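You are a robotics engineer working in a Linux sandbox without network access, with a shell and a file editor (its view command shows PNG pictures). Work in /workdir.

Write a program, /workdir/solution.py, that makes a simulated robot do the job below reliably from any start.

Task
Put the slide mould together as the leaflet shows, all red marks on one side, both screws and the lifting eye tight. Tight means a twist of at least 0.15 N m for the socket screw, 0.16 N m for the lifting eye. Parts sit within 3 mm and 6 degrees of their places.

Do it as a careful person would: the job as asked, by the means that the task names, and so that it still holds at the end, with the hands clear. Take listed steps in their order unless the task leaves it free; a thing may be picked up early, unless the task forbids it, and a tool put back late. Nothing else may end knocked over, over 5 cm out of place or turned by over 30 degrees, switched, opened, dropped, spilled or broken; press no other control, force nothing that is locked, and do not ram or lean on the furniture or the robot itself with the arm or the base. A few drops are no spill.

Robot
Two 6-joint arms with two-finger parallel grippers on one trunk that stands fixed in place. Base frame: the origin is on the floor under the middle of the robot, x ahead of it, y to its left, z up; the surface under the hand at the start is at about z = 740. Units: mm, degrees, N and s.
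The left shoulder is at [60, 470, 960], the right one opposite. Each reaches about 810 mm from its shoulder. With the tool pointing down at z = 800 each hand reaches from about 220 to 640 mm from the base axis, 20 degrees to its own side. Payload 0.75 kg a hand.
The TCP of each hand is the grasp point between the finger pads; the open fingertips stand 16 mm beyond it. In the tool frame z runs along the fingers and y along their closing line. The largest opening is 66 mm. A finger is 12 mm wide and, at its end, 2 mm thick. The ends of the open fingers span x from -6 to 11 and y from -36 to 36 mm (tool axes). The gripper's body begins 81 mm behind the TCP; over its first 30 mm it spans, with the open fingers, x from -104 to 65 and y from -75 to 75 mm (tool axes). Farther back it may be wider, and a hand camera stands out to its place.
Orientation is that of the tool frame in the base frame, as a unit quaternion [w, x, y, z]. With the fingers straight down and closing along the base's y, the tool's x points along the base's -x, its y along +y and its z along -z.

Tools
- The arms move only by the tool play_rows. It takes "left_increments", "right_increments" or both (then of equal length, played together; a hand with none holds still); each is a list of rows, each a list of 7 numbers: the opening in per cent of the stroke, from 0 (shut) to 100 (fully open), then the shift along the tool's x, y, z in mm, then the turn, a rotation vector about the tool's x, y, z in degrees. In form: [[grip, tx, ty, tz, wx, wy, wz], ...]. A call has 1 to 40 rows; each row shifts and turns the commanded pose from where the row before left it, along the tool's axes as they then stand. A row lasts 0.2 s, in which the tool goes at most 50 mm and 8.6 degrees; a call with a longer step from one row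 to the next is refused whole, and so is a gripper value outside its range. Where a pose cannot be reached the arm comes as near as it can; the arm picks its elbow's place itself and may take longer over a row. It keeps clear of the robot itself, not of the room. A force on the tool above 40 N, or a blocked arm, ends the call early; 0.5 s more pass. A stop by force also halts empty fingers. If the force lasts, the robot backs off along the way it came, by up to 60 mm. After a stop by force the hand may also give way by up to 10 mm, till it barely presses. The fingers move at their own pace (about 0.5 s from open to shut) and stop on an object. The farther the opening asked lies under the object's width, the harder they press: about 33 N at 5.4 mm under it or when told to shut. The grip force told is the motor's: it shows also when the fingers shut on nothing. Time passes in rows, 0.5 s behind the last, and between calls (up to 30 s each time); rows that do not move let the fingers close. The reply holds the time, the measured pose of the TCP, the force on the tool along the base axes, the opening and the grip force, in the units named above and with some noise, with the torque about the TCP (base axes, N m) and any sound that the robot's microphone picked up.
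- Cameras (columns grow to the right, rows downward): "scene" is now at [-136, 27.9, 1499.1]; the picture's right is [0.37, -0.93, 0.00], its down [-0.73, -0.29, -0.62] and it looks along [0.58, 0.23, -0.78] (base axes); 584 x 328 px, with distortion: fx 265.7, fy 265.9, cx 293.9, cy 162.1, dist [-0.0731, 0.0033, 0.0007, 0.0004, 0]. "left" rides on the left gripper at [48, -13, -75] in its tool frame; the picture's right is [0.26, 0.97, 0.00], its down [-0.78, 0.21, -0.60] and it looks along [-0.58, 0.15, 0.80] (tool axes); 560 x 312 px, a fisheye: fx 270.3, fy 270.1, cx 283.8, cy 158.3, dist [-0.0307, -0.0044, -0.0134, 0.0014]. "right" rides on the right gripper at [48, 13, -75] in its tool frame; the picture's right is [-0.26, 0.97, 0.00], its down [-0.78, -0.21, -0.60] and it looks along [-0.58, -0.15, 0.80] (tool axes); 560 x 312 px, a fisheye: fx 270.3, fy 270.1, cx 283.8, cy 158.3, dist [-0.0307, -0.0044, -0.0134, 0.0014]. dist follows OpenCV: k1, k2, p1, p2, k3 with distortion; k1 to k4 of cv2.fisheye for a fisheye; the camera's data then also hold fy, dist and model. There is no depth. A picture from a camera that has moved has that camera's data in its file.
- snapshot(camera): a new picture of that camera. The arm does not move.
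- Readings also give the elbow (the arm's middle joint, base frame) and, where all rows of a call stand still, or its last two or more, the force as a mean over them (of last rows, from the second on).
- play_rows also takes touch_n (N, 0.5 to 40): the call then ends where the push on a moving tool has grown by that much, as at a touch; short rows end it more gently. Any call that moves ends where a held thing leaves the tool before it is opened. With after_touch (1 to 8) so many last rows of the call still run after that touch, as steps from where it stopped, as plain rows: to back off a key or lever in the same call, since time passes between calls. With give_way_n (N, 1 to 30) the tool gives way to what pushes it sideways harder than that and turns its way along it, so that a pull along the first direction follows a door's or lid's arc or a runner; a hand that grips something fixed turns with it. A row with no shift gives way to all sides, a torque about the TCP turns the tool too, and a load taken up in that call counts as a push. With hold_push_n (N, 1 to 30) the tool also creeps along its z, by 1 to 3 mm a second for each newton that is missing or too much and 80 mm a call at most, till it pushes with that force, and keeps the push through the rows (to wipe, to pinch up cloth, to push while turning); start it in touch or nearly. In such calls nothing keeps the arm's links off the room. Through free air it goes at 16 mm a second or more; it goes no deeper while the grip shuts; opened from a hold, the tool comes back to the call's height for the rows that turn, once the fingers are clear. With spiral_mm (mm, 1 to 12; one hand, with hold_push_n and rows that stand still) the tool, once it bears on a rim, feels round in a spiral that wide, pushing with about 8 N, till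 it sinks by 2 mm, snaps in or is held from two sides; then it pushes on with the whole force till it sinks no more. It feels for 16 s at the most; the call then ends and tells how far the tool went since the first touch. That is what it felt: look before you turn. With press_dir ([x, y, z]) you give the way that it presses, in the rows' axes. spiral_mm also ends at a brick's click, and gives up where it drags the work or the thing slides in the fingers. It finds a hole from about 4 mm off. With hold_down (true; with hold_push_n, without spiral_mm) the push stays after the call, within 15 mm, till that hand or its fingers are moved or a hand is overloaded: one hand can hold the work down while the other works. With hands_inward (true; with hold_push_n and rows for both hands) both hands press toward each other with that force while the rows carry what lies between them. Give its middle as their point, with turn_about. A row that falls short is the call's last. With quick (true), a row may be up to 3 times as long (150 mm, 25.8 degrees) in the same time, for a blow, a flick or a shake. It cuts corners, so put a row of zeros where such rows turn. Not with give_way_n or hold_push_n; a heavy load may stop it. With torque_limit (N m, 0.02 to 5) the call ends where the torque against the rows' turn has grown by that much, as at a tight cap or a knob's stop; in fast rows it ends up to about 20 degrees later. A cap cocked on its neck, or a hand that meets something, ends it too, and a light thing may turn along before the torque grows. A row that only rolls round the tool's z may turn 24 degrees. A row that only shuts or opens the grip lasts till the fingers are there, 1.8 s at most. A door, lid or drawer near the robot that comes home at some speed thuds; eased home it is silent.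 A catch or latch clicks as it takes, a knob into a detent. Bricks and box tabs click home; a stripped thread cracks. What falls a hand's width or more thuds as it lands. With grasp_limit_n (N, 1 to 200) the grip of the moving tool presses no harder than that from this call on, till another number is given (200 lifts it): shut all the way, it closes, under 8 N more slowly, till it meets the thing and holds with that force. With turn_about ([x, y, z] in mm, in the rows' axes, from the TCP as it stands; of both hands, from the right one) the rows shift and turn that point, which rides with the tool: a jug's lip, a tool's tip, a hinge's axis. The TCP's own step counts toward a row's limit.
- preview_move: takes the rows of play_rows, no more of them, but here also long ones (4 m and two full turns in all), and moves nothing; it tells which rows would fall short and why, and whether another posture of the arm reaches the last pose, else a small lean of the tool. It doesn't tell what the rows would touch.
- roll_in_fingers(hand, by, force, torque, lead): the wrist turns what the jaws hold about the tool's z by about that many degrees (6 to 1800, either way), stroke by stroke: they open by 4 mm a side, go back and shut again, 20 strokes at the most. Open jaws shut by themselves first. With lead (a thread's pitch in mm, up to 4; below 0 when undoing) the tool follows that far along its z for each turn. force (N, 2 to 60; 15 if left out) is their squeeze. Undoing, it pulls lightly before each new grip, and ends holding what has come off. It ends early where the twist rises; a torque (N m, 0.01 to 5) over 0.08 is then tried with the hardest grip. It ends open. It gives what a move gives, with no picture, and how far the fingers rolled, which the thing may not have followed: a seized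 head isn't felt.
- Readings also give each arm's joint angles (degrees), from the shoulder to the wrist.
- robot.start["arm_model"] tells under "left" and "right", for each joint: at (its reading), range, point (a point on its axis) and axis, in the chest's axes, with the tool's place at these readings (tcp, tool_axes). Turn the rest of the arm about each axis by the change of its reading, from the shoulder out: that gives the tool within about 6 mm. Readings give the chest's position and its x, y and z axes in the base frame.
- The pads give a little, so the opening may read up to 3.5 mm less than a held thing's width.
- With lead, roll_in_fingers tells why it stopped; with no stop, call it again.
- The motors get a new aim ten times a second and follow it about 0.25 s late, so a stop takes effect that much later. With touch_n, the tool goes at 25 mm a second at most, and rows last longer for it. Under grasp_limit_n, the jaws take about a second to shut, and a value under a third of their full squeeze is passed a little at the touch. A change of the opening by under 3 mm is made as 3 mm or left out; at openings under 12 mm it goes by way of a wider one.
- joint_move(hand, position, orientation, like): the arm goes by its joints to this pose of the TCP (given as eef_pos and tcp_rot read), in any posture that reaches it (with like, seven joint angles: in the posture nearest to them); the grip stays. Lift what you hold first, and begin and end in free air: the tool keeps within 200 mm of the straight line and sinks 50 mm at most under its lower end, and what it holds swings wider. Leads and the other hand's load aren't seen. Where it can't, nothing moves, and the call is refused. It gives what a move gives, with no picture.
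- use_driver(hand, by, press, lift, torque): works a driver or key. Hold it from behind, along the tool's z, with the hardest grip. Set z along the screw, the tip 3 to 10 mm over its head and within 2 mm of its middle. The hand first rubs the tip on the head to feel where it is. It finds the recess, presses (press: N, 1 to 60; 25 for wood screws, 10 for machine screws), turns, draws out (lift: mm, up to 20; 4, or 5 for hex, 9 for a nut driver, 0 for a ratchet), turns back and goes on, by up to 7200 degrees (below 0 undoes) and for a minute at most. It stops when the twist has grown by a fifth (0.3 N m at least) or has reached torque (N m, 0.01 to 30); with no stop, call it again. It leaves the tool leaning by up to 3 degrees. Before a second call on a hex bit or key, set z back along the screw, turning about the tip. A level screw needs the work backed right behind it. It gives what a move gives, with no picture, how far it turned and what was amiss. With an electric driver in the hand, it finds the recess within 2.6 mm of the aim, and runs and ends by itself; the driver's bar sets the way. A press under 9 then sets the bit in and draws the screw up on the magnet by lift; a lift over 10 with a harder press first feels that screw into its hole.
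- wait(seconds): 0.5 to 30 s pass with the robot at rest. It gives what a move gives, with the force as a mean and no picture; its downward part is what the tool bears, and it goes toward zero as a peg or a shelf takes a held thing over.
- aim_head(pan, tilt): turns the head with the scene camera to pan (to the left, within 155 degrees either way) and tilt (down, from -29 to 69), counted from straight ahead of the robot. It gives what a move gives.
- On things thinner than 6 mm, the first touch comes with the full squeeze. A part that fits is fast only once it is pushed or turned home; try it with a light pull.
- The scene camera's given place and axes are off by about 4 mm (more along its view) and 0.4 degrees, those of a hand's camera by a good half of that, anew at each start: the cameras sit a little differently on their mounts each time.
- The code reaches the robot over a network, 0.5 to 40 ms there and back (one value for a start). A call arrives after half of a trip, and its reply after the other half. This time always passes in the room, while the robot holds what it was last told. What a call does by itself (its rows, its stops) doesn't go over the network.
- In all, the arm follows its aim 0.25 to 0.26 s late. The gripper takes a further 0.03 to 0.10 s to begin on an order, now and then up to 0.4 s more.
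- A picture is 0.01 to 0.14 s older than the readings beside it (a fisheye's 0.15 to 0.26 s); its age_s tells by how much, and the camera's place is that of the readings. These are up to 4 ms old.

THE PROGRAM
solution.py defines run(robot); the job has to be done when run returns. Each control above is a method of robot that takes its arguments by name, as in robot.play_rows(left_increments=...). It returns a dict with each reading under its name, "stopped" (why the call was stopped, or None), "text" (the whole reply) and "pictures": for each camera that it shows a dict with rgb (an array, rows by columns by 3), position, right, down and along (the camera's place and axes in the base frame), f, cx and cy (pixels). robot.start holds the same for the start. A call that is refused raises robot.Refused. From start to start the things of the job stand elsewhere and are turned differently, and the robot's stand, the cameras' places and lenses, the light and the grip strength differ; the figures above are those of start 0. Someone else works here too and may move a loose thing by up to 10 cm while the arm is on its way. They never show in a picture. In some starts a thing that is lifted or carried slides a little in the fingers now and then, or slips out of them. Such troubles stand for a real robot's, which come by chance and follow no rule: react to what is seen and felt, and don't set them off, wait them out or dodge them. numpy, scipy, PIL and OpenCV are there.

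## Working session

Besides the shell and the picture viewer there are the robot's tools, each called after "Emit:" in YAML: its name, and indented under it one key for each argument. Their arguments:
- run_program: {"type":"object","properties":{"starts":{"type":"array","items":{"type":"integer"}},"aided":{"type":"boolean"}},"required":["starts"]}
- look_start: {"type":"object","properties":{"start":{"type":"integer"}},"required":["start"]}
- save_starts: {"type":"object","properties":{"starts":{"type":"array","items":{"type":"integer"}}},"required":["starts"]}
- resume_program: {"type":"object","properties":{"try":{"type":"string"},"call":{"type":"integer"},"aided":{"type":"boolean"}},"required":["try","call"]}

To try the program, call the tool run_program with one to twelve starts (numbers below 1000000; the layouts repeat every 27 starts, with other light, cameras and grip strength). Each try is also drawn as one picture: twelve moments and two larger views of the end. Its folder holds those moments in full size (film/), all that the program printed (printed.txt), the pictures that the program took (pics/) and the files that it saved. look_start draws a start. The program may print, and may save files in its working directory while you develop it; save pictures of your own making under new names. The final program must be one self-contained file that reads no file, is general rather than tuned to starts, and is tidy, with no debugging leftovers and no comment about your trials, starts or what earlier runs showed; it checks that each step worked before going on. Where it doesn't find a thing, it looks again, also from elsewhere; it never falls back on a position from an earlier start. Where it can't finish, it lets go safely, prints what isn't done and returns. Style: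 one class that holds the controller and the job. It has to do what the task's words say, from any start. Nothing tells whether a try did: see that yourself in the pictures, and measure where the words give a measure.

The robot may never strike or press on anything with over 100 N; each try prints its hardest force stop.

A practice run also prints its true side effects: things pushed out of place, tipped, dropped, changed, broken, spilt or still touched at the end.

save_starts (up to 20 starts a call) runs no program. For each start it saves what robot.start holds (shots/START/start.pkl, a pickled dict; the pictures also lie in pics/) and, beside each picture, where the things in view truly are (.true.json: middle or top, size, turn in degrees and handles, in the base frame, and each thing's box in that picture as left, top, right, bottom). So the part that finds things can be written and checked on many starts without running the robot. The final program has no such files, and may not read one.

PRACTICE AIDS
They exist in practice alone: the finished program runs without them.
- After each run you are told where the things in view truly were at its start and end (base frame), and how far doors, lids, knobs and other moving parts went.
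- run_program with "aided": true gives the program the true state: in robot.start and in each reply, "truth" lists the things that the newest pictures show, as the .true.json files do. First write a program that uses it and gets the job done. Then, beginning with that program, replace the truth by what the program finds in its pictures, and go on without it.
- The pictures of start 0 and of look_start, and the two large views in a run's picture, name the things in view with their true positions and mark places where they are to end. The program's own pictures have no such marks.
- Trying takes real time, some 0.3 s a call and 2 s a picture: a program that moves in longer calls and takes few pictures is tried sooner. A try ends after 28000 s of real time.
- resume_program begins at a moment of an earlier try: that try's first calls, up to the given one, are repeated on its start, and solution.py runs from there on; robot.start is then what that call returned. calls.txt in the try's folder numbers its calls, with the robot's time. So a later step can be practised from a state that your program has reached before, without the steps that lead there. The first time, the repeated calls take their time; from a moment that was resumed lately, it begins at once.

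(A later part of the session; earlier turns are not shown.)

```bash
cd /workdir; sed -n 521,830p src/f_job.py
```

```text
            point = middle_of(part, pose)
            try:
                view = self.look_over(self.arms, new_body(part.shape, pose), point, 250 if kind.large else 190, rolls)
            except RuntimeError:
                break
            likely = [guess for guess in self.guesses(view, part, square(point, 20 if found else 35), 4)
                      if guess.score > kind.sure + (-0.08 if found else 0.03) and guess.colour > kind.plain]
            if not likely or found and np.linalg.norm(middle_of(part, likely[0].pose) - point) > 12:
                return False
            found.append((likely[0].score - angle_between(view.pose[:3, 3] - point, Z) / 150, likely[0]))
            pose = likely[0].pose
        if found:
            self.adopt(part, max(found, key=lambda pair: pair[0])[1])
        return bool(found)

    def locate(self, part):
        """Looks for a part where it last was, from the head, and else all over the table. Tells whether it is found."""
        tried = []

        def follow(view, area, most):
            for guess in self.guesses(view, part, area, 10):
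                point = middle_of(part, guess.pose)
                near = min(np.linalg.norm((point - arm.root[:3, 3])[:2]) for arm in self.arms) < 770
                fresh = all(np.linalg.norm(point - other) > 25 for other in tried)
                likely = guess.score > max(0.55 - guess.colour, 0.28 * (view.fisheye or bool(guess.on)))
                if most and near and fresh and likely and guess.colour > part.kind.plain / 2:
                    tried.append(point)
                    most -= 1
                    if self.confirm(part, guess.pose):
                        return True
            return False

        def search(point, distance):
            try:
                view = self.look_over(self.arms, new_body(SHAPES['insert'], frame(point)), point, distance)
            except RuntimeError:
                return False
            return follow(view, square(point, distance / 2), 2)

        return (part.last is not None and search(np.r_[part.last[:2], TABLE], 300) or follow(self.scene, TABLE_AREA, 5)
                or any(search(point, 340) for point in SWEEP))

    def find(self, thing):
        """Finds a lost thing: in a place into which it may have dropped, or else on the table."""
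        for home in sorted(thing.homes, key=lambda home: np.linalg.norm(carry(home.on.pose, home.place[:3, 3]) - thing.last)):
            if np.linalg.norm((carry(home.on.pose, home.place[:3, 3]) - thing.last)[:2]) < 120:
                self.lodge(thing, home)
                if self.inspect(thing):
                    return
                thing.on = thing.seat = thing.pose = None
        self.survey()
        if thing.pose is None and not self.locate(thing):
            raise RuntimeError(f'the {thing.name} is nowhere to be seen')
        self.chart()

    # ------------------------------------------------------------ taking and putting

    def plan(self, part, seat):
        """The next hop of a part on its way to its seat. Where the way is risky, more places on the table are tried."""
        kind, room = part.kind, self.room(part)
        goal = self.base.pose @ seat.place
        on_rib = part.name == 'washer' and part.on is self.rack and part.place[2, 3] > self.rack.kind.deck + 4
        routes = []
        for spacing in (30, 10):
            stations = [new_station(spins_of(part.pose, spacing // 2) if kind.round else [part.pose], part.seat)]
            stations += stations_for(kind, part.pose, self.arms, room, spacing)
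            if part.name == 'eye':
                stations += [new_station([pose], EYE_STAND) for pose in spins_of(self.base.pose @ EYE_STAND.place)]
            stations.append(new_station(spins_of(goal, spacing // 2) if seat.spins else [goal], seat))
            routes += [route for route in best_routes(kind, self.arms, room, stations) if (route.grasp.short > 0) == on_rib]
            if any(route.cost < RISKY for route in routes):
                break
        if not routes:
            raise RuntimeError(f'there is no way to take the {part.name} to its place')
        route = min(routes, key=lambda route: route.cost + 12 * part.tried.count((route.arm.name, route.number)))
        self.note_route(part, route)  #D
        return route

    def come_down(self, arm, part, grasp, tool):
        """Lowers the open fingers round a part, and does it again if they come to rest too far off."""
        for again in range(3):
            if again:
                self.line(arm, raised(self.tool(arm), 14), 5, free=False)
            self.line(arm, raised(tool, -3.5 * grasp.resting), 6, free=not grasp.resting)
            if grasp.resting and (self.tool(arm) - tool)[2, 3] < -1.5:
                self.sink(arm, tool[2, 3] - 7)
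            error = (self.tool(arm) - tool)[:3, 3]
            self.log('  at grasp', error)  #D
            level = part.kind.large or (error[2] < 5.5 if grasp.resting else -1.8 < error[2] < 2.2)
            if level and abs(error @ unit(tool[:3, 0] * (1, 1, 0))) < 2.5:
                break
        if error[2] > (5.5 if grasp.resting else 3.5):
            raise RuntimeError(f'the fingers did not get down to the {part.name}')
        if grasp.resting:
            self.sync(arm)
            self.sink(arm, self.tool(arm)[2, 3] - 2)

    def take(self, part, route):
        """Picks a part up. Gives False if it has been moved, so that the plan no longer holds."""
        arm, grasp = route.arm, route.grasp
        spin, planned = inverse(part.pose) @ route.start, route.start @ grasp.pose
        top = carry(route.start, part.kind.points)[:, 2].max()
        clear = max(25, top - carry(planned, TIPS)[:, 2].min() + 9)
        arm.opening = grasp.opening
        backs = [(90, 0, -95), (60, 0, -130), (0, 0, -100)] if part.kind.large else [(0, 0, -HOVER), (30, 0, -HOVER - 20)]
        offers = [moved(planned, (*back, 0, 0, 0)) for back in backs] + [raised(planned, HOVER + 25), raised(planned, 150)]
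        offers += viewpoints(arm, middle_of(part), 220 if part.kind.large else 150, (0, 20, -20, 40), (0, 80, -80))
        offers = [offer for offer in offers if angle_between(carry(offer, arm.mount[:3, 3]) - middle_of(part), Z) < 58]
        part.tried.append((arm.name, route.number))
        before, view = part.pose, self.look_at([arm], lambda arm: offers, [part])
        close = self.keep_up_with(view, arm, part.on or part)
        if part.on and not (close and self.sight(view, part)) and not self.inspect(part):
            self.uproot(part)
            raise RuntimeError(f'the {part.name} is not where it was')
        if part.kind.round and abs(before[2, 2]) > 0.9:
            spin = frame(axes=part.pose[:3, :3].T @ route.start[:3, :3])
        tool = part.pose @ spin @ grasp.pose
        if np.linalg.norm(tool[:3, 3] - planned[:3, 3]) > 12 or np.linalg.norm(step_between(planned, tool)[3:]) > 12:
            part.tried.clear()
            return False
        if np.linalg.norm((self.tool(arm) - tool)[:2, 3]) > 12 or np.linalg.norm(step_between(self.tool(arm), tool)[3:]) > 12:
            self.travel(arm, raised(tool, max(clear, min(70, 0.8 * (self.tool(arm) - tool)[2, 3]))))
        self.line(arm, raised(tool, clear), 10)
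        view = self.look(arm)
        seen = self.track(view, part.on or part, widely=False) and (not part.on or self.sight(view, part))
        if not seen and close and len(part.tried) < 2:
            return False
        self.seize(part, route, part.pose @ spin)
        part.tried.clear()
        return True

    def seize(self, part, route, pose):
        """Shuts the fingers on the part under them, lifts it, and sees how it hangs."""
        arm, grasp = route.arm, route.grasp
        self.come_down(arm, part, grasp, pose @ grasp.pose)
        width = self.grip(arm, 0)
        self.log('  shut', width, 'of', grasp.width)  #D
        if not (-2.5 if part.name == 'insert' else -4) < width - grasp.width < 2.5:
            self.grip(arm, grasp.opening)
            raise RuntimeError(f'the fingers did not close on the {part.name} as they should')
        meant = raised(pose @ grasp.pose, (self.tool(arm) - pose @ grasp.pose)[2, 3] * grasp.resting)
        offset = carry(inverse(self.tool(arm)) @ meant, grasp.middle) - grasp.middle
        arm.hold = arm.gripped = frame(offset * (1, 0, 1)) @ inverse(grasp.held)
        arm.part, arm.route, arm.grasp, arm.bumped = part, route, grasp, False
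        height, on_table = lift_from(part.seat), part.on is None
        self.uproot(part)
        part.stuck, part.turned = False, 0.0
        arm.load = load_of(part.kind, arm.hold)
        if part.kind.mass > 0.5 and on_table:
            self.draw_in(arm)
        foot = self.tool(arm)
        self.rise(arm, height)
        self.check_grip(arm)
        if not self.weigh_up(self.look(arm), arm) and part.kind.large:
            arm.load = None
            self.line(arm, foot, 4, free=False)
            self.grip(arm, grasp.opening)
            self.miss(arm)

    def draw_in(self, arm):
        """Slides a gripped part over the table to where the shoulder can lift it."""
        tool = self.tool(arm)
        shift = best_slide(arm, self.room(), tool)
        self.log('  strain', strain(arm, tool, arm.load), 'slide', shift)  #D
        if shift.any():
            load, arm.load = arm.load, None
            try:
                self.line(arm, shifted(tool, shift), 6, free=False)
            finally:
                arm.load = load if arm.part else None
            self.log('  slid', (self.tool(arm) - tool)[:3, 3], strain(arm, self.tool(arm), load))  #D

    def check_grip(self, arm):
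        if self.reading(arm, 'opening') < 0.4 * arm.grasp.width:
            self.miss(arm)

    def let_go(self, arm, pose, seat=None):
        """Opens the fingers on a part that has come to rest at a pose, and rises clear of it."""
        part, grasp = arm.part, arm.grasp
        top = carry(pose, part.kind.points)[:, 2].max() - carry(self.tool(arm), TIPS)[:, 2].min()
        arm.part = arm.load = None
        if seat:
            self.lodge(part, Record(on=self.base, place=inverse(self.base.pose) @ pose, seat=seat))
        else:
            self.settle(part, pose)
        self.grip(arm, grasp.width + 4 if seat and seat.tight else grasp.opening)
        self.rise(arm, max(45, top + 15))

    def set_down(self, arm, pose):
        """Puts the held part on the table."""
        tool = raised(pose @ inverse(arm.hold), arm.grasp.short)
        self.travel(arm, raised(tool, 30))
        self.check_grip(arm)
        self.line(arm, raised(tool, 12), 8)
        arm.load = None
        tall = carry(tool, TIPS)[:, 2].min() > TABLE + 12 and not arm.part.kind.large
        for depth in (-3, -7, -11, -15) if tall else [0.5 if arm.grasp.short else -1.5]:
            self.line(arm, raised(tool, depth), 4, free=False)
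            if (self.tool(arm) - tool)[2, 3] > depth + 2:
                break
        shift = (self.tool(arm) @ arm.hold - pose)[:3, 3]
        self.log('  set down', shift)  #D
        self.let_go(arm, shifted(pose, shift * (1, 1, 0)))

    def lay_down(self, arm):
        """Lowers the held part till it rests on whatever is under it, and lets go."""
        tool, arm.load = self.tool(arm), None
        height = headroom(self.room().near, tool @ arm.hold, arm.part.kind.points)
        self.line(arm, raised(tool, -height - 3), 5, free=False, touch_n=8)
        self.let_go(arm, self.tool(arm) @ arm.hold)

    def line_up(self, arm, seat, place):
        """Brings the held part just over its seat, by sight. Gives the pose that it is to come to."""
        part = arm.part
        above = raised(self.base.pose @ place @ inverse(arm.hold), seat.entry + 18)
        ahead, aside = unit(above[:3, 0] * (1, 1, 0)), unit(above[:3, 1] * (1, 1, 0))
        steps = [100 * ahead, 110 * aside, -110 * aside, 70 * ahead + 70 * aside, 70 * ahead - 70 * aside]
        offers = [shifted(above, step + 12 * Z) for step in steps]
        if not part.name.endswith('plate'):
            offers = [above, raised(above, 15), raised(above, 35), shifted(above, 40 * ahead + 30 * Z)]
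        if strain(arm, above, arm.load) > LIFTABLE - 0.5:
            lowest = max(solve(arm, raised(above, 12))[0][1], self.joints(arm)[1] + arm.zeros[1]) + 0.3
            offers = [raised(offer, height) for height in (0, 25, 50, 75) for offer in offers + [shifted(above, -110 * ahead)]]
            offers = [offer for offer in offers if solve(arm, within_reach(arm, offer))[0][1] < lowest]
        before = self.base.pose
        view = self.look_at([arm], lambda arm: offers, [self.base] + self.riders(self.base))
        self.check_grip(arm)
        self.weigh_up(view, arm)
        close = self.keep_up_with(view, arm, self.base)
        goal = self.base.pose @ place
        if not close or np.linalg.norm((self.base.pose - before)[:2, 3]) > 15:
            if not np.isfinite(grasp_costs(arm, self.room(), goal[None], arm.grasp, seat, True)[0]):
                raise RuntimeError('the base has been moved')
            self.travel(arm, raised(goal @ inverse(arm.hold), seat.entry + 30))
            self.track(self.look(arm), self.base, widely=False)
            goal = self.base.pose @ place
        if np.linalg.norm((self.tool(arm) @ arm.hold - goal)[:2, 3]) > 12:
            self.line(arm, raised(goal @ inverse(arm.hold), seat.entry + 30), 12)
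            self.line(arm, raised(goal @ inverse(arm.hold), seat.entry + 14), 8)
            self.weigh_up(self.look(arm), arm)
        return goal

    def close_in(self, arm, tool, within):
        """Comes down to a pose in free air, and again with a corrected aim till it is within so many mm sideways.

        Every joint takes a run-up, so that its friction acts the same way each time."""
        end, top = joint_path(arm, [tool, raised(tool, 9)])
        way = np.linspace(-1, 0, 5)[:, None] * np.where(end < top, -1, 1) * np.maximum(np.abs(end - top), RUN_UP)
        self.glide(arm, np.vstack([joint_path(arm, straight(arm, self.tool(arm), pose_at(arm, end + way[0]), 8)), end + way[1:]]))
        self.log('  closing in', (self.tool(arm) - tool)[:3, 3])  #D
        for _ in range(3 if strain(arm, tool, arm.load) < LIFTABLE - 0.3 else 0):
            if np.linalg.norm((self.tool(arm) - tool)[:2, 3]) < within:
                break
            aim = arm.aim + (end - arm.zeros - self.joints(arm)).clip(-1, 1)
            self.glide(arm, end + way[2::-2], free=False)
            self.play(arm, aim + way)
            self.log('  closing in', (self.tool(arm) - tool)[:3, 3])  #D

    def bear_down(self, arm, tool):
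        """Goes down to a pose at which a heavy part rests, so that the arm no longer carries it."""
        load, arm.load = arm.load, None
        try:
            self.line(arm, raised(tool, -2.5), 3, free=False)
        finally:
            arm.load = load if arm.part else None

    def rock_in(self, arm, goal, tool):
        """Lowers the core, and shifts it about till both of its tabs drop into their notches. Tells whether they did."""
        self.bear_down(arm, tool)
        for shift in ROCKING:
            gap = (self.tool(arm) - tool)[2, 3]
            self.log('  lowered to', 0, (self.tool(arm) - tool)[:3, 3], self.reading(arm, 'ft_force'))  #D
            if gap < 2.2:
                break
            aside = shifted(tool, goal[:3, :3] @ shift)
            self.sync(arm)
            self.line(arm, raised(aside, gap + 1), 2.5, free=False)
            self.bear_down(arm, aside)
        return (self.tool(arm) - tool)[2, 3] < 2.2

    def lower(self, arm, seat, goal, searching):
        """Lowers the held part into its seat; tells whether it got there. searching: it feels for the way at the rim."""
        part, tool, last = arm.part, goal @ inverse(arm.hold), max(seat.short, arm.grasp.short)
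        if solve(arm, tool)[1] < 1:
            raise RuntimeError(f'the {part.name} cannot be put in as it now hangs')
        if not seat.entry:
            self.close_in(arm, raised(tool, last + 1.3), 0.6)
            self.sink(arm, tool[2, 3] + arm.grasp.short - 1.5)
            return True
        self.close_in(arm, raised(tool, seat.entry + 3), 1.2 if part.kind.large else 0.7)
        self.log('  over seat', step_between(goal, self.tool(arm) @ arm.hold))  #D
        arm.bumped, lag = True, self.joints(arm) - arm.aim
        if part.name == 'core':
            return self.rock_in(arm, goal, tool)
        for depth in [*np.arange(seat.entry - 7, last + 2, -10), last]:
            at_rim = (self.tool(arm) - tool)[2, 3] > seat.entry - 2
            if not depth and part.kind.large:
                self.bear_down(arm, tool)
            elif lag is None:
                self.line(arm, raised(tool, depth or -2.5), 3, free=False)
            else:
                self.sink(arm, tool[2, 3] + min(depth or -2, seat.entry - 6), lag)
            self.log('  lowered to', depth, (self.tool(arm) - tool)[:3, 3], self.reading(arm, 'ft_force'))  #D
            limit = min(depth + min(3.5, 0.4 * seat.entry), seat.entry - 2.2)
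            if (self.tool(arm) - tool)[2, 3] > limit and (searching or not at_rim):
                self.seek(arm, 8)
                lag = None
            gap = (self.tool(arm) - tool)[:3, 3]
            self.log('  then', gap)  #D
            if gap[2] > limit or np.hypot(*gap[:2]) > 6:
```

```bash
cd /workdir; sed -n 831,1111p src/f_job.py
```

```text
                return part.name.endswith('plate') and gap[2] < seat.entry - 9
            if gap[2] < last + 1:
                break
            tool = shifted(tool, gap * (1, 1, 0))
        return part.name not in ('pin', 'screw', 'eye') or self.stands(arm, seat, goal)

    def stands(self, arm, seat, goal):
        """Looks whether a long part is upright in its hole, and has not just given way in the fingers."""
        self.weigh_up(self.look(arm), arm)
        pose = self.tool(arm) @ arm.hold
        gap = (pose - goal)[:3, 3]
        self.log('  stands', gap, angle_between(pose[:3, 2], Z))  #D
        return angle_between(pose[:3, 2], Z) < 7 and np.hypot(*gap[:2]) < 5 and gap[2] < max(3, seat.entry - 8)

    def put_in(self, arm, seat, pose):
        """Puts the held part into a seat on the base. The eye gets its first turn there, so that it stands."""
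        part, place = arm.part, inverse(self.base.pose) @ pose
        part.homes.append(Record(on=self.base, place=place, seat=seat))
        for ahead, aside, searching in PECKS[-3:] if part.kind.large else PECKS:
            if seat.spins and solve(arm, self.base.pose @ place @ inverse(arm.hold))[1] < 6:
                places = spins_of(place)
                tools = self.base.pose @ places @ inverse(arm.hold)
                place = places[tool_costs(arm, self.room(), tools, arm.grasp.snug, lift_from(seat), seat.tight).argmin()]
            goal = self.line_up(arm, seat, place)
            peck = turn(Z * heading(self.tool(arm)[:3, 1])) @ (aside, ahead, 0)
            if self.lower(arm, seat, shifted(goal, peck), searching):
                break
            self.rise(arm, max(15, seat.entry + 18 - (self.tool(arm) @ arm.hold - goal)[2, 3]))
        else:
            raise RuntimeError(f'the {part.name} does not go in')
        if seat.thread and part.name == 'eye':
            start = self.tool(arm)
            foot = (goal[:3, 3] + carry(start, arm.hold[:3, 3])) / 2
            self.glide(arm, first_stroke(arm, self.room(), raised(start, -2), foot), free=False)
            part.turned = -turn_of(self.tool(arm) @ inverse(start))[2] % 360
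            self.log('  first stroke', part.turned, (self.tool(arm) @ arm.hold - goal)[:3, 3])  #D
            goal = goal @ flat(0, 0, 0, -part.turned)
        self.let_go(arm, goal, seat)

    # ------------------------------------------------------------ tightening, pressing and checking

    def tighten(self, part):
        """Turns a screw or the eye, which stands in its thread, stroke by stroke till it is tight."""
        seat, room, eye = part.seat, self.room(part), part.name == 'eye'
        foot = carry(self.base.pose, seat.place[:3, 3])
        plans = [plan for plan in (strokes_at(arm, room, foot, eye) for arm in self.arms) if plan]
        if not plans:
            raise RuntimeError(f'there is no room to turn the {part.name}')
        strokes = min(plans, key=lambda plan: plan.cost)
        arm, facing_now, shift, sag = strokes.arm, heading(part.pose[:3, 1]), np.zeros(3), 0.0
        self.log('STROKES', arm.name, strokes.cost, strokes.lean, len(strokes.poses))  #D

        def next_stroke():
            poses = [shifted(pose, shift + Z * max(0, strokes.fall - part.turned / 360 * PITCH)) for pose in strokes.poses]
            askew = [abs((heading(pose[:3, 1]) - facing_now + 90) % 180 - 90) * eye for pose in poses[:-4]]
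            return poses[next((index for index, angle in enumerate(askew) if angle < 5.5), int(np.argmin(askew))):]

        def drawn_from(pose):
            """How far the shut fingers are from a pose, along their closing line and in height."""
            error, across = (self.tool(arm) - pose)[:3, 3], unit(pose[:3, 1] * (1, 1, 0))
            return (error @ across * across + error * Z).clip(-3, 3)

        arm.opening = strokes.opening + 6
        self.travel(arm, raised(next_stroke()[0], 40))
        if not self.track(self.look(arm), self.base, widely=False):
            self.keep_up_with(self.look(arm), arm, self.base)
            raise RuntimeError('the base has been moved')
        shift = (carry(self.base.pose, seat.place[:3, 3]) - foot) * (1, 1, 0)
        self.line(arm, next_stroke()[0], 6, free=False)
        full, stops = 360 * seat.thread / PITCH, []
        for _ in range(int(2 * full / (10 * len(strokes.poses))) + 8):
            poses = next_stroke()
            aims = [raised(pose, -sag) for pose in poses]
            self.grip(arm, strokes.opening)
            self.glide(arm, way_back(arm, self.tool(arm), aims), free=False)
            width = self.grip(arm, 0)
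            if not -4 < width - strokes.width < 4:
                raise RuntimeError(f'the fingers lost the {part.name} while turning it')
            start, errors = self.joints(arm), [drawn_from(poses[0])]
            twist = np.interp(part.turned - full, (300, 750), TWISTS[part.name])
            stop = self.glide(arm, joint_path(arm, aims[1:]), free=False, torque_limit=float(twist))
            angle = sweep_of(arm, start, self.joints(arm))
            part.turned += angle
            facing_now = heading(self.tool(arm)[:3, 1])
            error = np.mean(errors + [drawn_from(poses[-1])] * (not stop), 0)
            shift, sag = shift + 0.7 * error * (1, 1, 0), np.clip(sag + 0.6 * error[2], -3, 4)
            self.note_stroke(arm, part, part.turned, angle, width, stop, poses, twist, error, shift, sag)  #D
            stops.append(bool(stop) and 'left the tool' not in stop and angle < (35 if eye else 60))
            if stops[-1] and sum(stops[-3:]) > 1 and (part.turned > 0.8 * full or sum(stops[-4:]) == 4):
                break
        else:
            raise RuntimeError(f'the {part.name} does not get tight')
        self.grip(arm, strokes.opening)
        self.rise(arm, 45)
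        part.place = seat.place @ flat(0, 0, -seat.thread, facing_now - 90 - yaw_of(self.base.pose))
        self.settle(self.base, self.base.pose)

    def press(self, part):
        """Pushes a part down with the tips of the shut fingers. Gives how far over its seat it is felt to be then."""
        home = self.base.pose @ part.seat.place
        tools = np.array([pose @ new_grasp((0, 0, 0), 0, lean, 0, 0, depth=0).pose
                          for lean in (0, -15, 15, -30, 30) for pose in spins_of(frame(carry(home, part.kind.crown)))])
        room, offers = self.room(part), []
        for arm in self.arms:
            turns = np.array([np.linalg.norm(step_between(self.tool(arm), tool)[3:]) for tool in tools])
            costs = tool_costs(arm, room, raised_all(tools, 2), finger_points(0), 30)
            costs += turns / 60 + 8 * (1 + tools[:, 2, 2]) + 2 * arm.parked
            offers.append((costs.min(), arm, tools[costs.argmin()]))
        cost, arm, tool = min(offers, key=lambda offer: offer[0])
        height = (part.pose - home)[2, 3]
        if np.isfinite(cost):
            arm.opening = 0
            self.travel(arm, raised(tool, max(0, height) + 25))
            self.line(arm, raised(tool, max(0, height) + 10), 5)
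            self.line(arm, raised(tool, -12), 3, free=False)
            self.log('  pressed', (self.tool(arm) - tool)[:3, 3], self.reading(arm, 'ft_force'))  #D
            height = (self.tool(arm) - tool)[2, 3]
            self.line(arm, raised(tool, height + 10), 4, free=False)
            self.line(arm, raised(tool, height + 45), 10)
            arm.opening = 40
        return height

    def finish(self, part):
        """Sees to it that a part in its seat is home there and tight; else it is stuck, and has to be put in anew."""
        def height():
            if not self.inspect(part, felt=part.name == 'washer'):
                self.uproot(part)
                raise RuntimeError(f'the {part.name} is not in its place')
            ends = part.kind.points if part.kind.large else [(0, 0, 0)]
            return (carry(part.place, ends) - carry(seat.place, ends))[:, 2].max() - 0.7 * part.kind.large

        seat, allowed = part.seat, 2.5
        gap = height()
        if part.name == 'washer':
            gap, allowed = np.linalg.norm((part.place - seat.place)[:2, 3]), 1.6
        elif seat.thread and gap < 4:
            self.tighten(part)
            gap = height() + seat.thread
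            allowed = 4.5 if part.turned / 360 * PITCH > seat.thread - 1.2 else 2
        elif gap > 2 or part.name.endswith('plug'):
            gap = self.press(part)
            gap = min(gap, height())
        part.done, part.stuck = gap < allowed, gap > allowed and part.turned < 360
        if part.done:
            part.place = seat.place @ flat(0, 0, -seat.thread, yaw_of(part.place) * seat.spins)
            self.settle(self.base, self.base.pose)
        self.note_done(part, gap)  #D

    # ------------------------------------------------------------ the whole job

    def hop(self, part, seat):
        """Takes a part one hop toward its seat; tells whether it is seen to be home there."""
        route = next((arm.route for arm in self.arms if arm.part is part), None)
        if not route:
            for thing in [self.base] + [home.on for home in part.homes] + [part.on, part]:
                if thing and thing.pose is None:
                    self.find(thing)
            if part.seat is not seat or part.stuck:
                if part.kind.mass > 0.5:
                    self.survey()
                route = self.plan(part, seat)
                if not self.take(part, route):
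                    return False
        if route and route.seat:
            self.put_in(route.arm, route.seat, route.end)
        elif route:
            self.set_down(route.arm, route.end)
        if part.seat is seat:
            self.finish(part)
        return part.done

    def put_aside(self, arm):
        """Puts the held part on the table, where there is room and strength for that."""
        kind, room = arm.part.kind, self.room()
        if headroom(room.near, self.tool(arm) @ arm.hold, kind.points) < 15:
            self.rise(arm, 20)
        tool, out = self.tool(arm), distance_from(arm.root[:3, 3])
        least = out(tool[None, :3, 3])[0] - 30 if strain(arm, tool, arm.load) > LIFTABLE + 0.3 else 0
        stations = table_stations(kind, room, kind.rests, [distance_from(tool[:3, 3])])
        if carry(arm.route.start, kind.points)[:, 2].min() < TABLE + 2 and kind.large:
            stations.append(new_station([arm.route.start], cost=4))
        offers = [(cost + station.cost, pose) for station in stations if out(station.poses[:1, :3, 3])[0] > least
                  for cost, pose in zip(grasp_costs(arm, room, station.poses, arm.grasp, None, True), station.poses)]
        cost, pose = min(offers, key=lambda offer: offer[0], default=(np.inf, None))
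        if np.isfinite(cost):
            self.set_down(arm, pose)

    def recover(self):
        """After a mishap, empties the hands if that can be done well, and lifts them clear."""
        for arm in self.arms:
            if arm.part:
                arm.load = load_of(arm.part.kind, arm.hold)
                self.check_grip(arm)
                self.put_aside(arm)
            elif not arm.parked and clearance(arm, self.room(), self.tool(arm)[None], bulk(arm))[0] < 45:
                self.grip(arm, max(arm.opening, min(STROKE, self.reading(arm, 'opening') + 6)))
                self.rise(arm, 50)

    def persist(self, step, *details):
        """Repeats a step, with a recovery after each mishap, till it tells that it is done."""
        trouble = None
        for _ in range(TRIES):
            try:
                if trouble:
                    self.recover()
                trouble = None
                if step(*details):
                    return
            except (RuntimeError, self.robot.Refused) as error:
                trouble = error
                self.log('TROUBLE', trouble)  #D
        raise RuntimeError(trouble or 'a part could not be put in its place')

    def assemble(self, name, seat):
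        """Brings the nearest part of that name into its seat, by as many hops and tries as it takes."""
        def remoteness(part):
            return min(np.linalg.norm((part.pose - arm.root)[:2, 3]) for arm in self.arms) if part.pose is not None else 999

        self.persist(self.hop, min((thing for thing in self.things if thing.name == name and not thing.done), key=remoteness), seat)

    def fetch_early(self, part):
        """Moves a part to a free place if the mould, once it has grown, would bar the way to it. Tells whether all is well."""
        if part.pose is None:
            return part.last is None or self.find(part)
        kind, left = part.kind, self.arms[0].root[:3, 3]
        top = new_body(SHAPES['top plate'], self.base.pose @ dict(STEPS)['top plate'].place)
        rooms = self.room(part), new_room(self.standing(part) + [top], self.wall, self.clutter)
        places = table_stations(kind, rooms[1], kind.rests[:1], [distance_from(left, least=430)])
        stations = [new_station(spins_of(part.pose) if kind.round else [part.pose]),
                    new_station([pose for place in places if place.cost < 2 for pose in place.poses])]
        now, later = (min(best_routes(kind, self.arms, room, stations), key=lambda route: route.cost, default=None)
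                      for room in rooms)
        if not now or later and later.cost < now.cost + 12:
            return True
        self.note_route(part, now)  #D
        if self.take(part, now):
            self.set_down(now.arm, now.end)
        return False

    def get_ready(self):
        self.call('aim_head', pan=5, tilt=55)
        self.survey()
        self.calibrate_arms()
        self.survey()
        for name in ('insert', 'bush', 'eye'):
            self.locate(self.thing(name))
        self.chart()
        self.note_world()  #D
        for name in ('bush', 'eye'):
            self.persist(self.fetch_early, self.thing(name))

    def leave_off(self):
        """Lets go of whatever is held, and takes both hands clear."""
        for attempt in range(4):
            try:
                for arm in self.arms:
                    if arm.part and attempt:
                        self.lay_down(arm)
                self.recover()
                if not any(arm.part for arm in self.arms):
                    for arm in self.arms:
                        self.park(arm)
                    return
            except (RuntimeError, self.robot.Refused) as trouble:
                print(f'While taking the hands clear: {trouble}.')

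    def run(self):
        steps = list(STEPS)
        try:
            self.get_ready()
            while steps:
                self.assemble(*steps[0])
                steps.pop(0)
            print('The mould is put together.')
        except (RuntimeError, self.robot.Refused) as trouble:
            print(f'Stopped: {trouble}. Not done: {", ".join(name for name, _ in steps)}.')
        self.leave_off()


def run(robot):
    MouldJob(robot).run()
```

```bash
cd /workdir; grep -n -i "bush" /tmp/mock17/out.txt | cut -c1-200 | head -20; cat dev/g_debug.py | head -150
```

```text
37:55   guesses bush scene (635,27 -77 e80 c71) (632,23 -115 e74 c75) (620,25 90 e59 c84) (587,-252 -105 e58 c78) (576,-247 0 e74 c58) dT [6.5 1.4] yaw 0 tilt 0 foot 0(12)
38:58   guesses bush hand (635,17 -129 e50 c80) (619,29 58 e28 c91) (635,20 -96 e24 c73) (614,32 0 e20 c72) (623,27 0 e20 c71) dT [ 6.3 -8.1] yaw 0 tilt 0 foot 0(12)
39:61   guesses bush hand (574,-235 29 e27 c81) (579,-246 0 e35 c67) (569,-234 0 e32 c70) (572,-246 119 e37 c64) (578,-233 -14 e32 c67) dT [ -54.9 -261.7] yaw 0 tilt 0 foot 0(12)
40:64   guesses bush hand (518,329 -127 e16 c76) (521,346 -30 e12 c65) (517,336 0 e21 c40) (510,333 0 e21 c34) (483,305 0 e0 c0) dT [-110.6  304. ] yaw 0 tilt 0 foot 0(24)
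41:67   guesses bush hand (540,50 -131 e12 c75) (539,56 -99 e18 c62) (538,53 0 e24 c36) (534,57 0 e18 c31) (523,60 0 e13 c19) dT [-88.8  24.7] yaw 0 tilt 0 foot 0(37)
42:70   guesses bush hand (219,445 0 e56 c42) (215,443 135 e12 c77) (220,440 -136 e18 c66) (216,443 0 e37 c43) (247,450 0 e12 c32) dT [-409.9  419.7] yaw 0 tilt 0 foot 0(51)
43:73   guesses bush hand (216,433 164 e29 c68) (220,462 134 e8 c57) (224,461 0 e20 c35) (218,443 0 e28 c24) (218,447 0 e26 c23) dT [-412.   407.2] yaw 0 tilt 0 foot 0(38)
44:76   guesses bush hand (440,-206 0 e13 c0) (440,-208 -14 e7 c0) (437,-211 0 e5 c0) (441,-206 -61 e4 c0) (140,-408 0 e0 c0) dT [-188.7 -232. ] yaw 0 tilt 0 foot 0(22)
45:79   guesses bush hand (582,-248 71 e48 c60) (592,-252 -105 e33 c71) (563,-247 -151 e46 c56) (581,-244 -93 e40 c61) (585,-250 -149 e25 c76) dT [ -46.2 -274.9] yaw 0 tilt 0 foot 0(12)
46:82   guesses bush hand (544,-208 134 e39 c72) (575,-237 27 e27 c81) (542,-199 14 e27 c72) (578,-234 -14 e30 c67) (587,-249 -163 e29 c65) dT [ -84.3 -234.9] yaw 0 tilt 0 foot 0(34)
47:85   guesses bush hand (563,-244 -153 e52 c56) (574,-236 12 e25 c76) (570,-236 0 e34 c66) (547,-204 11 e29 c70) (571,-244 132 e33 c62) dT [ -65.9 -270.9] yaw 0 tilt 0 foot 0(12)
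48:88   guesses bush hand (481,53 -134 e14 c62) (334,86 -135 e10 c64) (330,90 0 e24 c41) (331,89 0 e34 c28) (347,87 0 e20 c36) dT [-147.    27.8] yaw 0 tilt 0 foot 0(37)
49:91   guesses bush hand (346,94 -116 e26 c68) (335,97 -130 e16 c63) (345,95 0 e29 c24) (342,96 0 e15 c28) (364,104 0 e10 c16) dT [-282.7   68. ] yaw 0 tilt 0 foot 0(37)
50:95   guesses bush hand (564,103 -29 e23 c60) (562,76 -42 e12 c62) (403,71 0 e14 c26) (401,81 0 e12 c22) (436,-207 -15 e7 c0) dT [-64.8  78. ] yaw 0 tilt 0 foot 0(37)
51:98   guesses bush hand (460,160 -76 e20 c75) (374,90 -104 e8 c67) (354,179 0 e26 c47) (458,151 0 e24 c41) (377,93 0 e12 c39) dT [-168.1  134.1] yaw 0 tilt 0 foot 0(37)
52:102   guesses bush hand (635,17 -131 e57 c81) (626,24 0 e83 c47) (619,26 72 e32 c90) (625,29 27 e34 c81) (636,19 -95 e32 c74) dT [ 6.4 -8.9] yaw 0 tilt 0 foot 0(12)
53:105   guesses bush hand (436,179 49 e7 c61) (414,184 48 e4 c61) (444,173 0 e16 c35) (445,173 0 e18 c33) (432,175 0 e15 c35) dT [-192.4  153.9] yaw 0 tilt 0 foot 0(37)
54:108   guesses bush hand (211,436 149 e22 c76) (310,423 -116 e25 c69) (301,425 0 e44 c36) (365,193 -163 e15 c59) (370,185 -164 e13 c60) dT [-417.1  410.9] yaw 0 tilt 0 foot 0(38)
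55:111   guesses bush hand (304,428 -120 e21 c73) (310,437 -41 e14 c63) (304,431 0 e31 c36) (308,430 0 e28 c38) (266,452 0 e0 c35) dT [-324.8  402.5] yaw 0 tilt 0 foot 0(38)
56:114   guesses bush hand (430,405 136 e5 c61) (434,420 135 e5 c61) (440,467 0 e13 c28) (439,425 0 e10 c26) (433,403 0 e9 c26) dT [-198.1  379.6] yaw 0 tilt 0 foot 0(24)
import pickle,os,time,traceback
np.set_printoptions(precision=2,suppress=True,linewidth=200)
NAMES={'mould base':'base','tread insert':'insert','last core':'core','parts rack':'rack','guide pin':'pin','socket screw':'screw','sprue bush':'bush','lifting eye':'eye'}
DBG=Record(out=None,calls=[],truth={},T={},n=0,lags=[],views=[],summary=[],trouble=0)
def wrap(a): return (a+180)%360-180
def _log(s,*a):
    if DBG.out is None: DBG.out=open('out.txt','w');os.makedirs('dbg',exist_ok=True)
    print('%d'%len(DBG.calls),*[('%.2f'%x if isinstance(x,(float,np.floating)) else np.array(x) if isinstance(x,list) and x and isinstance(x[0],float) else x) for x in a],file=DBG.out,flush=True)
    if a[0]=='TROUBLE':
        DBG.summary.append('%d:%s'%(len(DBG.calls),str(a[1])[:60]));DBG.trouble+=1
        pickle.dump(dict(things=[(t.name,t.pose,t.on and t.on.name,t.place) for t in s.things],wall=s.wall,clutter=s.clutter,offside=s.offside,arms=[(a.root,a.zeros) for a in s.arms]),open('dbg/state%d.pkl'%len(DBG.calls),'wb')) if 'no way' in str(a[1]) or 'no room' in str(a[1]) else 0
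        if DBG.trouble>MAXTROUBLE: raise KeyboardInterrupt
def _record(s,tool,o,r):
    DBG.calls.append((tool,o,{k:v for k,v in r.items() if k not in('pictures','text')}))
    if r.get('truth'):
        DBG.T={}
        for t in r['truth']: DBG.T.setdefault(NAMES.get(t['name'],t['name']),[]).append(t)
        DBG.truth.update(DBG.T)
    ex=[l for l in r['text'].split('\n') if not l.startswith(('left_','right_','time_s','chest','head pan','taken','stops so far')) and 'allow a turn' not in l]
    if ex: s.log('  !',' | '.join(ex).replace('; the commanded pose is now the measured one',''))
def _truth(name,p):
    L=DBG.T.get(name,[])
    if not L: return 'T?'
    t=min(L,key=lambda t:np.linalg.norm(np.array(t['centre'])-p));return t
def _cmp(thing,pose):
    c=middle_of(thing,pose) if thing.name!='eye' else carry(pose,(0,0,26));t=_truth(thing.name,c)
    if t=='T?': return t
    return 'dT %s yaw %d tilt %d foot %d(%d)'%((c-t['centre'])[:2].round(1),0 if thing.kind.round else wrap(yaw_of(pose)-t['yaw']),t['tilt'],t['foot_top_z'][0]-740,pose[2,3]-740)
def _draw(v,bodies,name,others=(),tinted=False):
    s=2;im=cv2.resize((255*(np.asarray(v.data['rgb'])/255.)**.8).astype(np.uint8),None,fx=s,fy=s,interpolation=cv2.INTER_CUBIC)
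    for b in bodies:
        e=visible(v,b,list(bodies)+list(others))
        if not len(e): continue
        _,px,n=trace(v,b.pose,e);o,st=match(v.tint_slopes if tinted else v.slopes,px,n,e[:,6],.8)
        for p,oo,ss in zip(px,o,st): cv2.circle(im,tuple(np.round(((p+.5)*s-.5)*16).astype(int)),14,(0,255,0) if abs(oo)<1 and ss>.15 else (255,0,255),-1,cv2.LINE_AA,4)
    im=im[::-1,::-1] if v.fisheye else im
    cv2.imwrite('dbg/%04d_%s.jpg'%(len(DBG.calls),name.replace(' ','')),im[...,::-1],[cv2.IMWRITE_JPEG_QUALITY,88])
def _note_fit(s,what,v,thing,f):
    s.log(' ',what,thing.name,f.score,f.seen if len(f.seen)<3 else sum(f.seen),step_between(thing.pose,f.pose) if thing.pose is not None else '',_cmp(thing,f.pose))
    _draw(v,[new_body(thing.shape,f.pose)]+[new_body(r.shape,f.pose@r.place) for r in s.riders(thing)],what+'_'+thing.name,s.near(f.pose[:3,3],thing),thing.name=='eye' and f.pose[2,3]<770)
def _note_guesses(s,v,thing,G):
    s.log('  guesses',thing.name,'hand' if v.fisheye else 'scene',' '.join('(%d,%d %d e%d c%d)'%(*middle_of(thing,g.pose)[:2],yaw_of(g.pose),g.score*100,g.colour*100) for g in G[:5]),_cmp(thing,G[0].pose) if G else '')
    if G: _draw(v,[new_body(thing.shape,g.pose) for g in G[:1]],'guess_'+thing.name,(),thing.name=='eye')
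def _note_hold(s,v,arm,b):
    P=s.tool(arm)@b.pose;pv=frame(arm.grasp.middle);s.log('  hold',arm.part.name,b.score,b.seen,step_between(pv,b.pose@inverse(arm.hold)@pv),'tilt %.1f'%angle_between(P[:3,2],Z),_cmp(arm.part,P))
    _draw(v,[new_body(arm.part.shape,b.pose)],'hold_'+arm.part.name)
def _note_view(s,arm,v):
    DBG.views.append(dict(call=len(DBG.calls),arm=arm.name,data={k:x for k,x in v.data.items() if k!='rgb'},tool=s.tool(arm),mount=arm.mount.copy(),opening=arm.opening_read,part=arm.part and arm.part.name,hold=arm.hold,joints=s.joints(arm),
        things=[(t.name,t.pose,t.on and t.on.name,t.place) for t in s.things],T=DBG.T))
def _note_lag(s,arm,q,run,free):
    if free: DBG.lags.append((arm.name,q,run,s.joints(arm)-arm.aim,s.joints(arm)-q,arm.load and (arm.load.place,arm.load.mass)))
def _note_route(s,part,r):
    G=r.start@r.grasp.pose;H=r.end@r.grasp.pose
    s.log('ROUTE t=%d'%s.now['time_s'],part.name,r.arm.name,'grasp',r.number,'cost %.1f'%r.cost,'lean %d->%d'%(angle_between(G[:3,2],-Z),angle_between(H[:3,2],-Z)),r.start[:3,3].round(),'->',r.end[:3,3].round(),'seat' if r.seat else 'table')
def _note_calibration(s):
    for a in s.arms: s.log('zeros',a.name,a.zeros,step_between(a.told.root,a.root))
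def _note_world(s):
    for t in s.things[:8]:
        DBG.T=DBG.truth;s.log('world',t.name,None if t.pose is None else (t.pose[:2,3].round(),_cmp(t,t.pose)))
def _rel(s,part):
    c=middle_of(part) if part.name!='eye' else carry(part.pose,(0,0,26));t=_truth(part.name,c);B=DBG.truth.get('base')
    if t=='T?' or not B: return None
    B=flat(*B[0]['centre'][:2],TABLE,B[0]['yaw']);return carry(inverse(B),t['centre'])[:2]-carry(inverse(s.base.pose),c)[:2],t['foot_top_z'][0]-part.pose[2,3],t['tilt']
def _note_done(s,part,h):
    r=_rel(s,part);s.log('DONE' if part.done else 'NOTHOME',part.name,h,_cmp(part,part.pose),r and r[0])
    if part.done and r and (np.linalg.norm(r[0])>3.5 or r[2]>3 or abs(r[1])>2.5): DBG.summary.append('%d:BAD %s %s'%(len(DBG.calls),part.name,r))
    if not part.done: DBG.summary.append('%d:NOTHOME %s'%(len(DBG.calls),part.name))
    if part.name==STOPAFTER and all(t.done for t in s.things if t.name==part.name): raise KeyboardInterrupt
def _note_stroke(s,arm,part,turned,angle,width,stop,poses,twist,error,shift,sag):
    s.log('  stroke %d +%d of %d'%(turned,angle,10*len(poses)-10),'w',width,'stop' if stop else '','lim',twist,'err',error,'shift',shift[:2],'sag',sag,'tq',s.reading(arm,'torque')[2],'w',s.reading(arm,'opening'))
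    if STROKELOOK: s.call('snapshot',camera=arm.name);t=_truth(part.name,s.tool(arm)[:3,3]);s.log('     ',t if t=='T?' else (t['centre'],t['yaw'],t['tilt'],t['foot_top_z']))
for _k,_v in list(globals().items()):
    if _k in('_log','_record') or _k.startswith('_note_'): setattr(MouldJob,_k[1:],_v)
MAXTROUBLE,STOPAFTER,STROKELOOK=5,None,True
def run(robot):
    s=MouldJob(robot);t=time.process_time()
    try: s.run()
    except KeyboardInterrupt: pass
    except Exception: s.log(traceback.format_exc());print('CRASH',traceback.format_exc()[-300:])
    finally:
        print('t=%d cpu=%d done=%d'%(s.now['time_s'],time.process_time()-t,sum(t.done for t in s.things)),'; '.join(DBG.summary)[:700])
        pickle.dump(dict(calls=DBG.calls,views=DBG.views,lags=DBG.lags),open('log.pkl','wb'))
```

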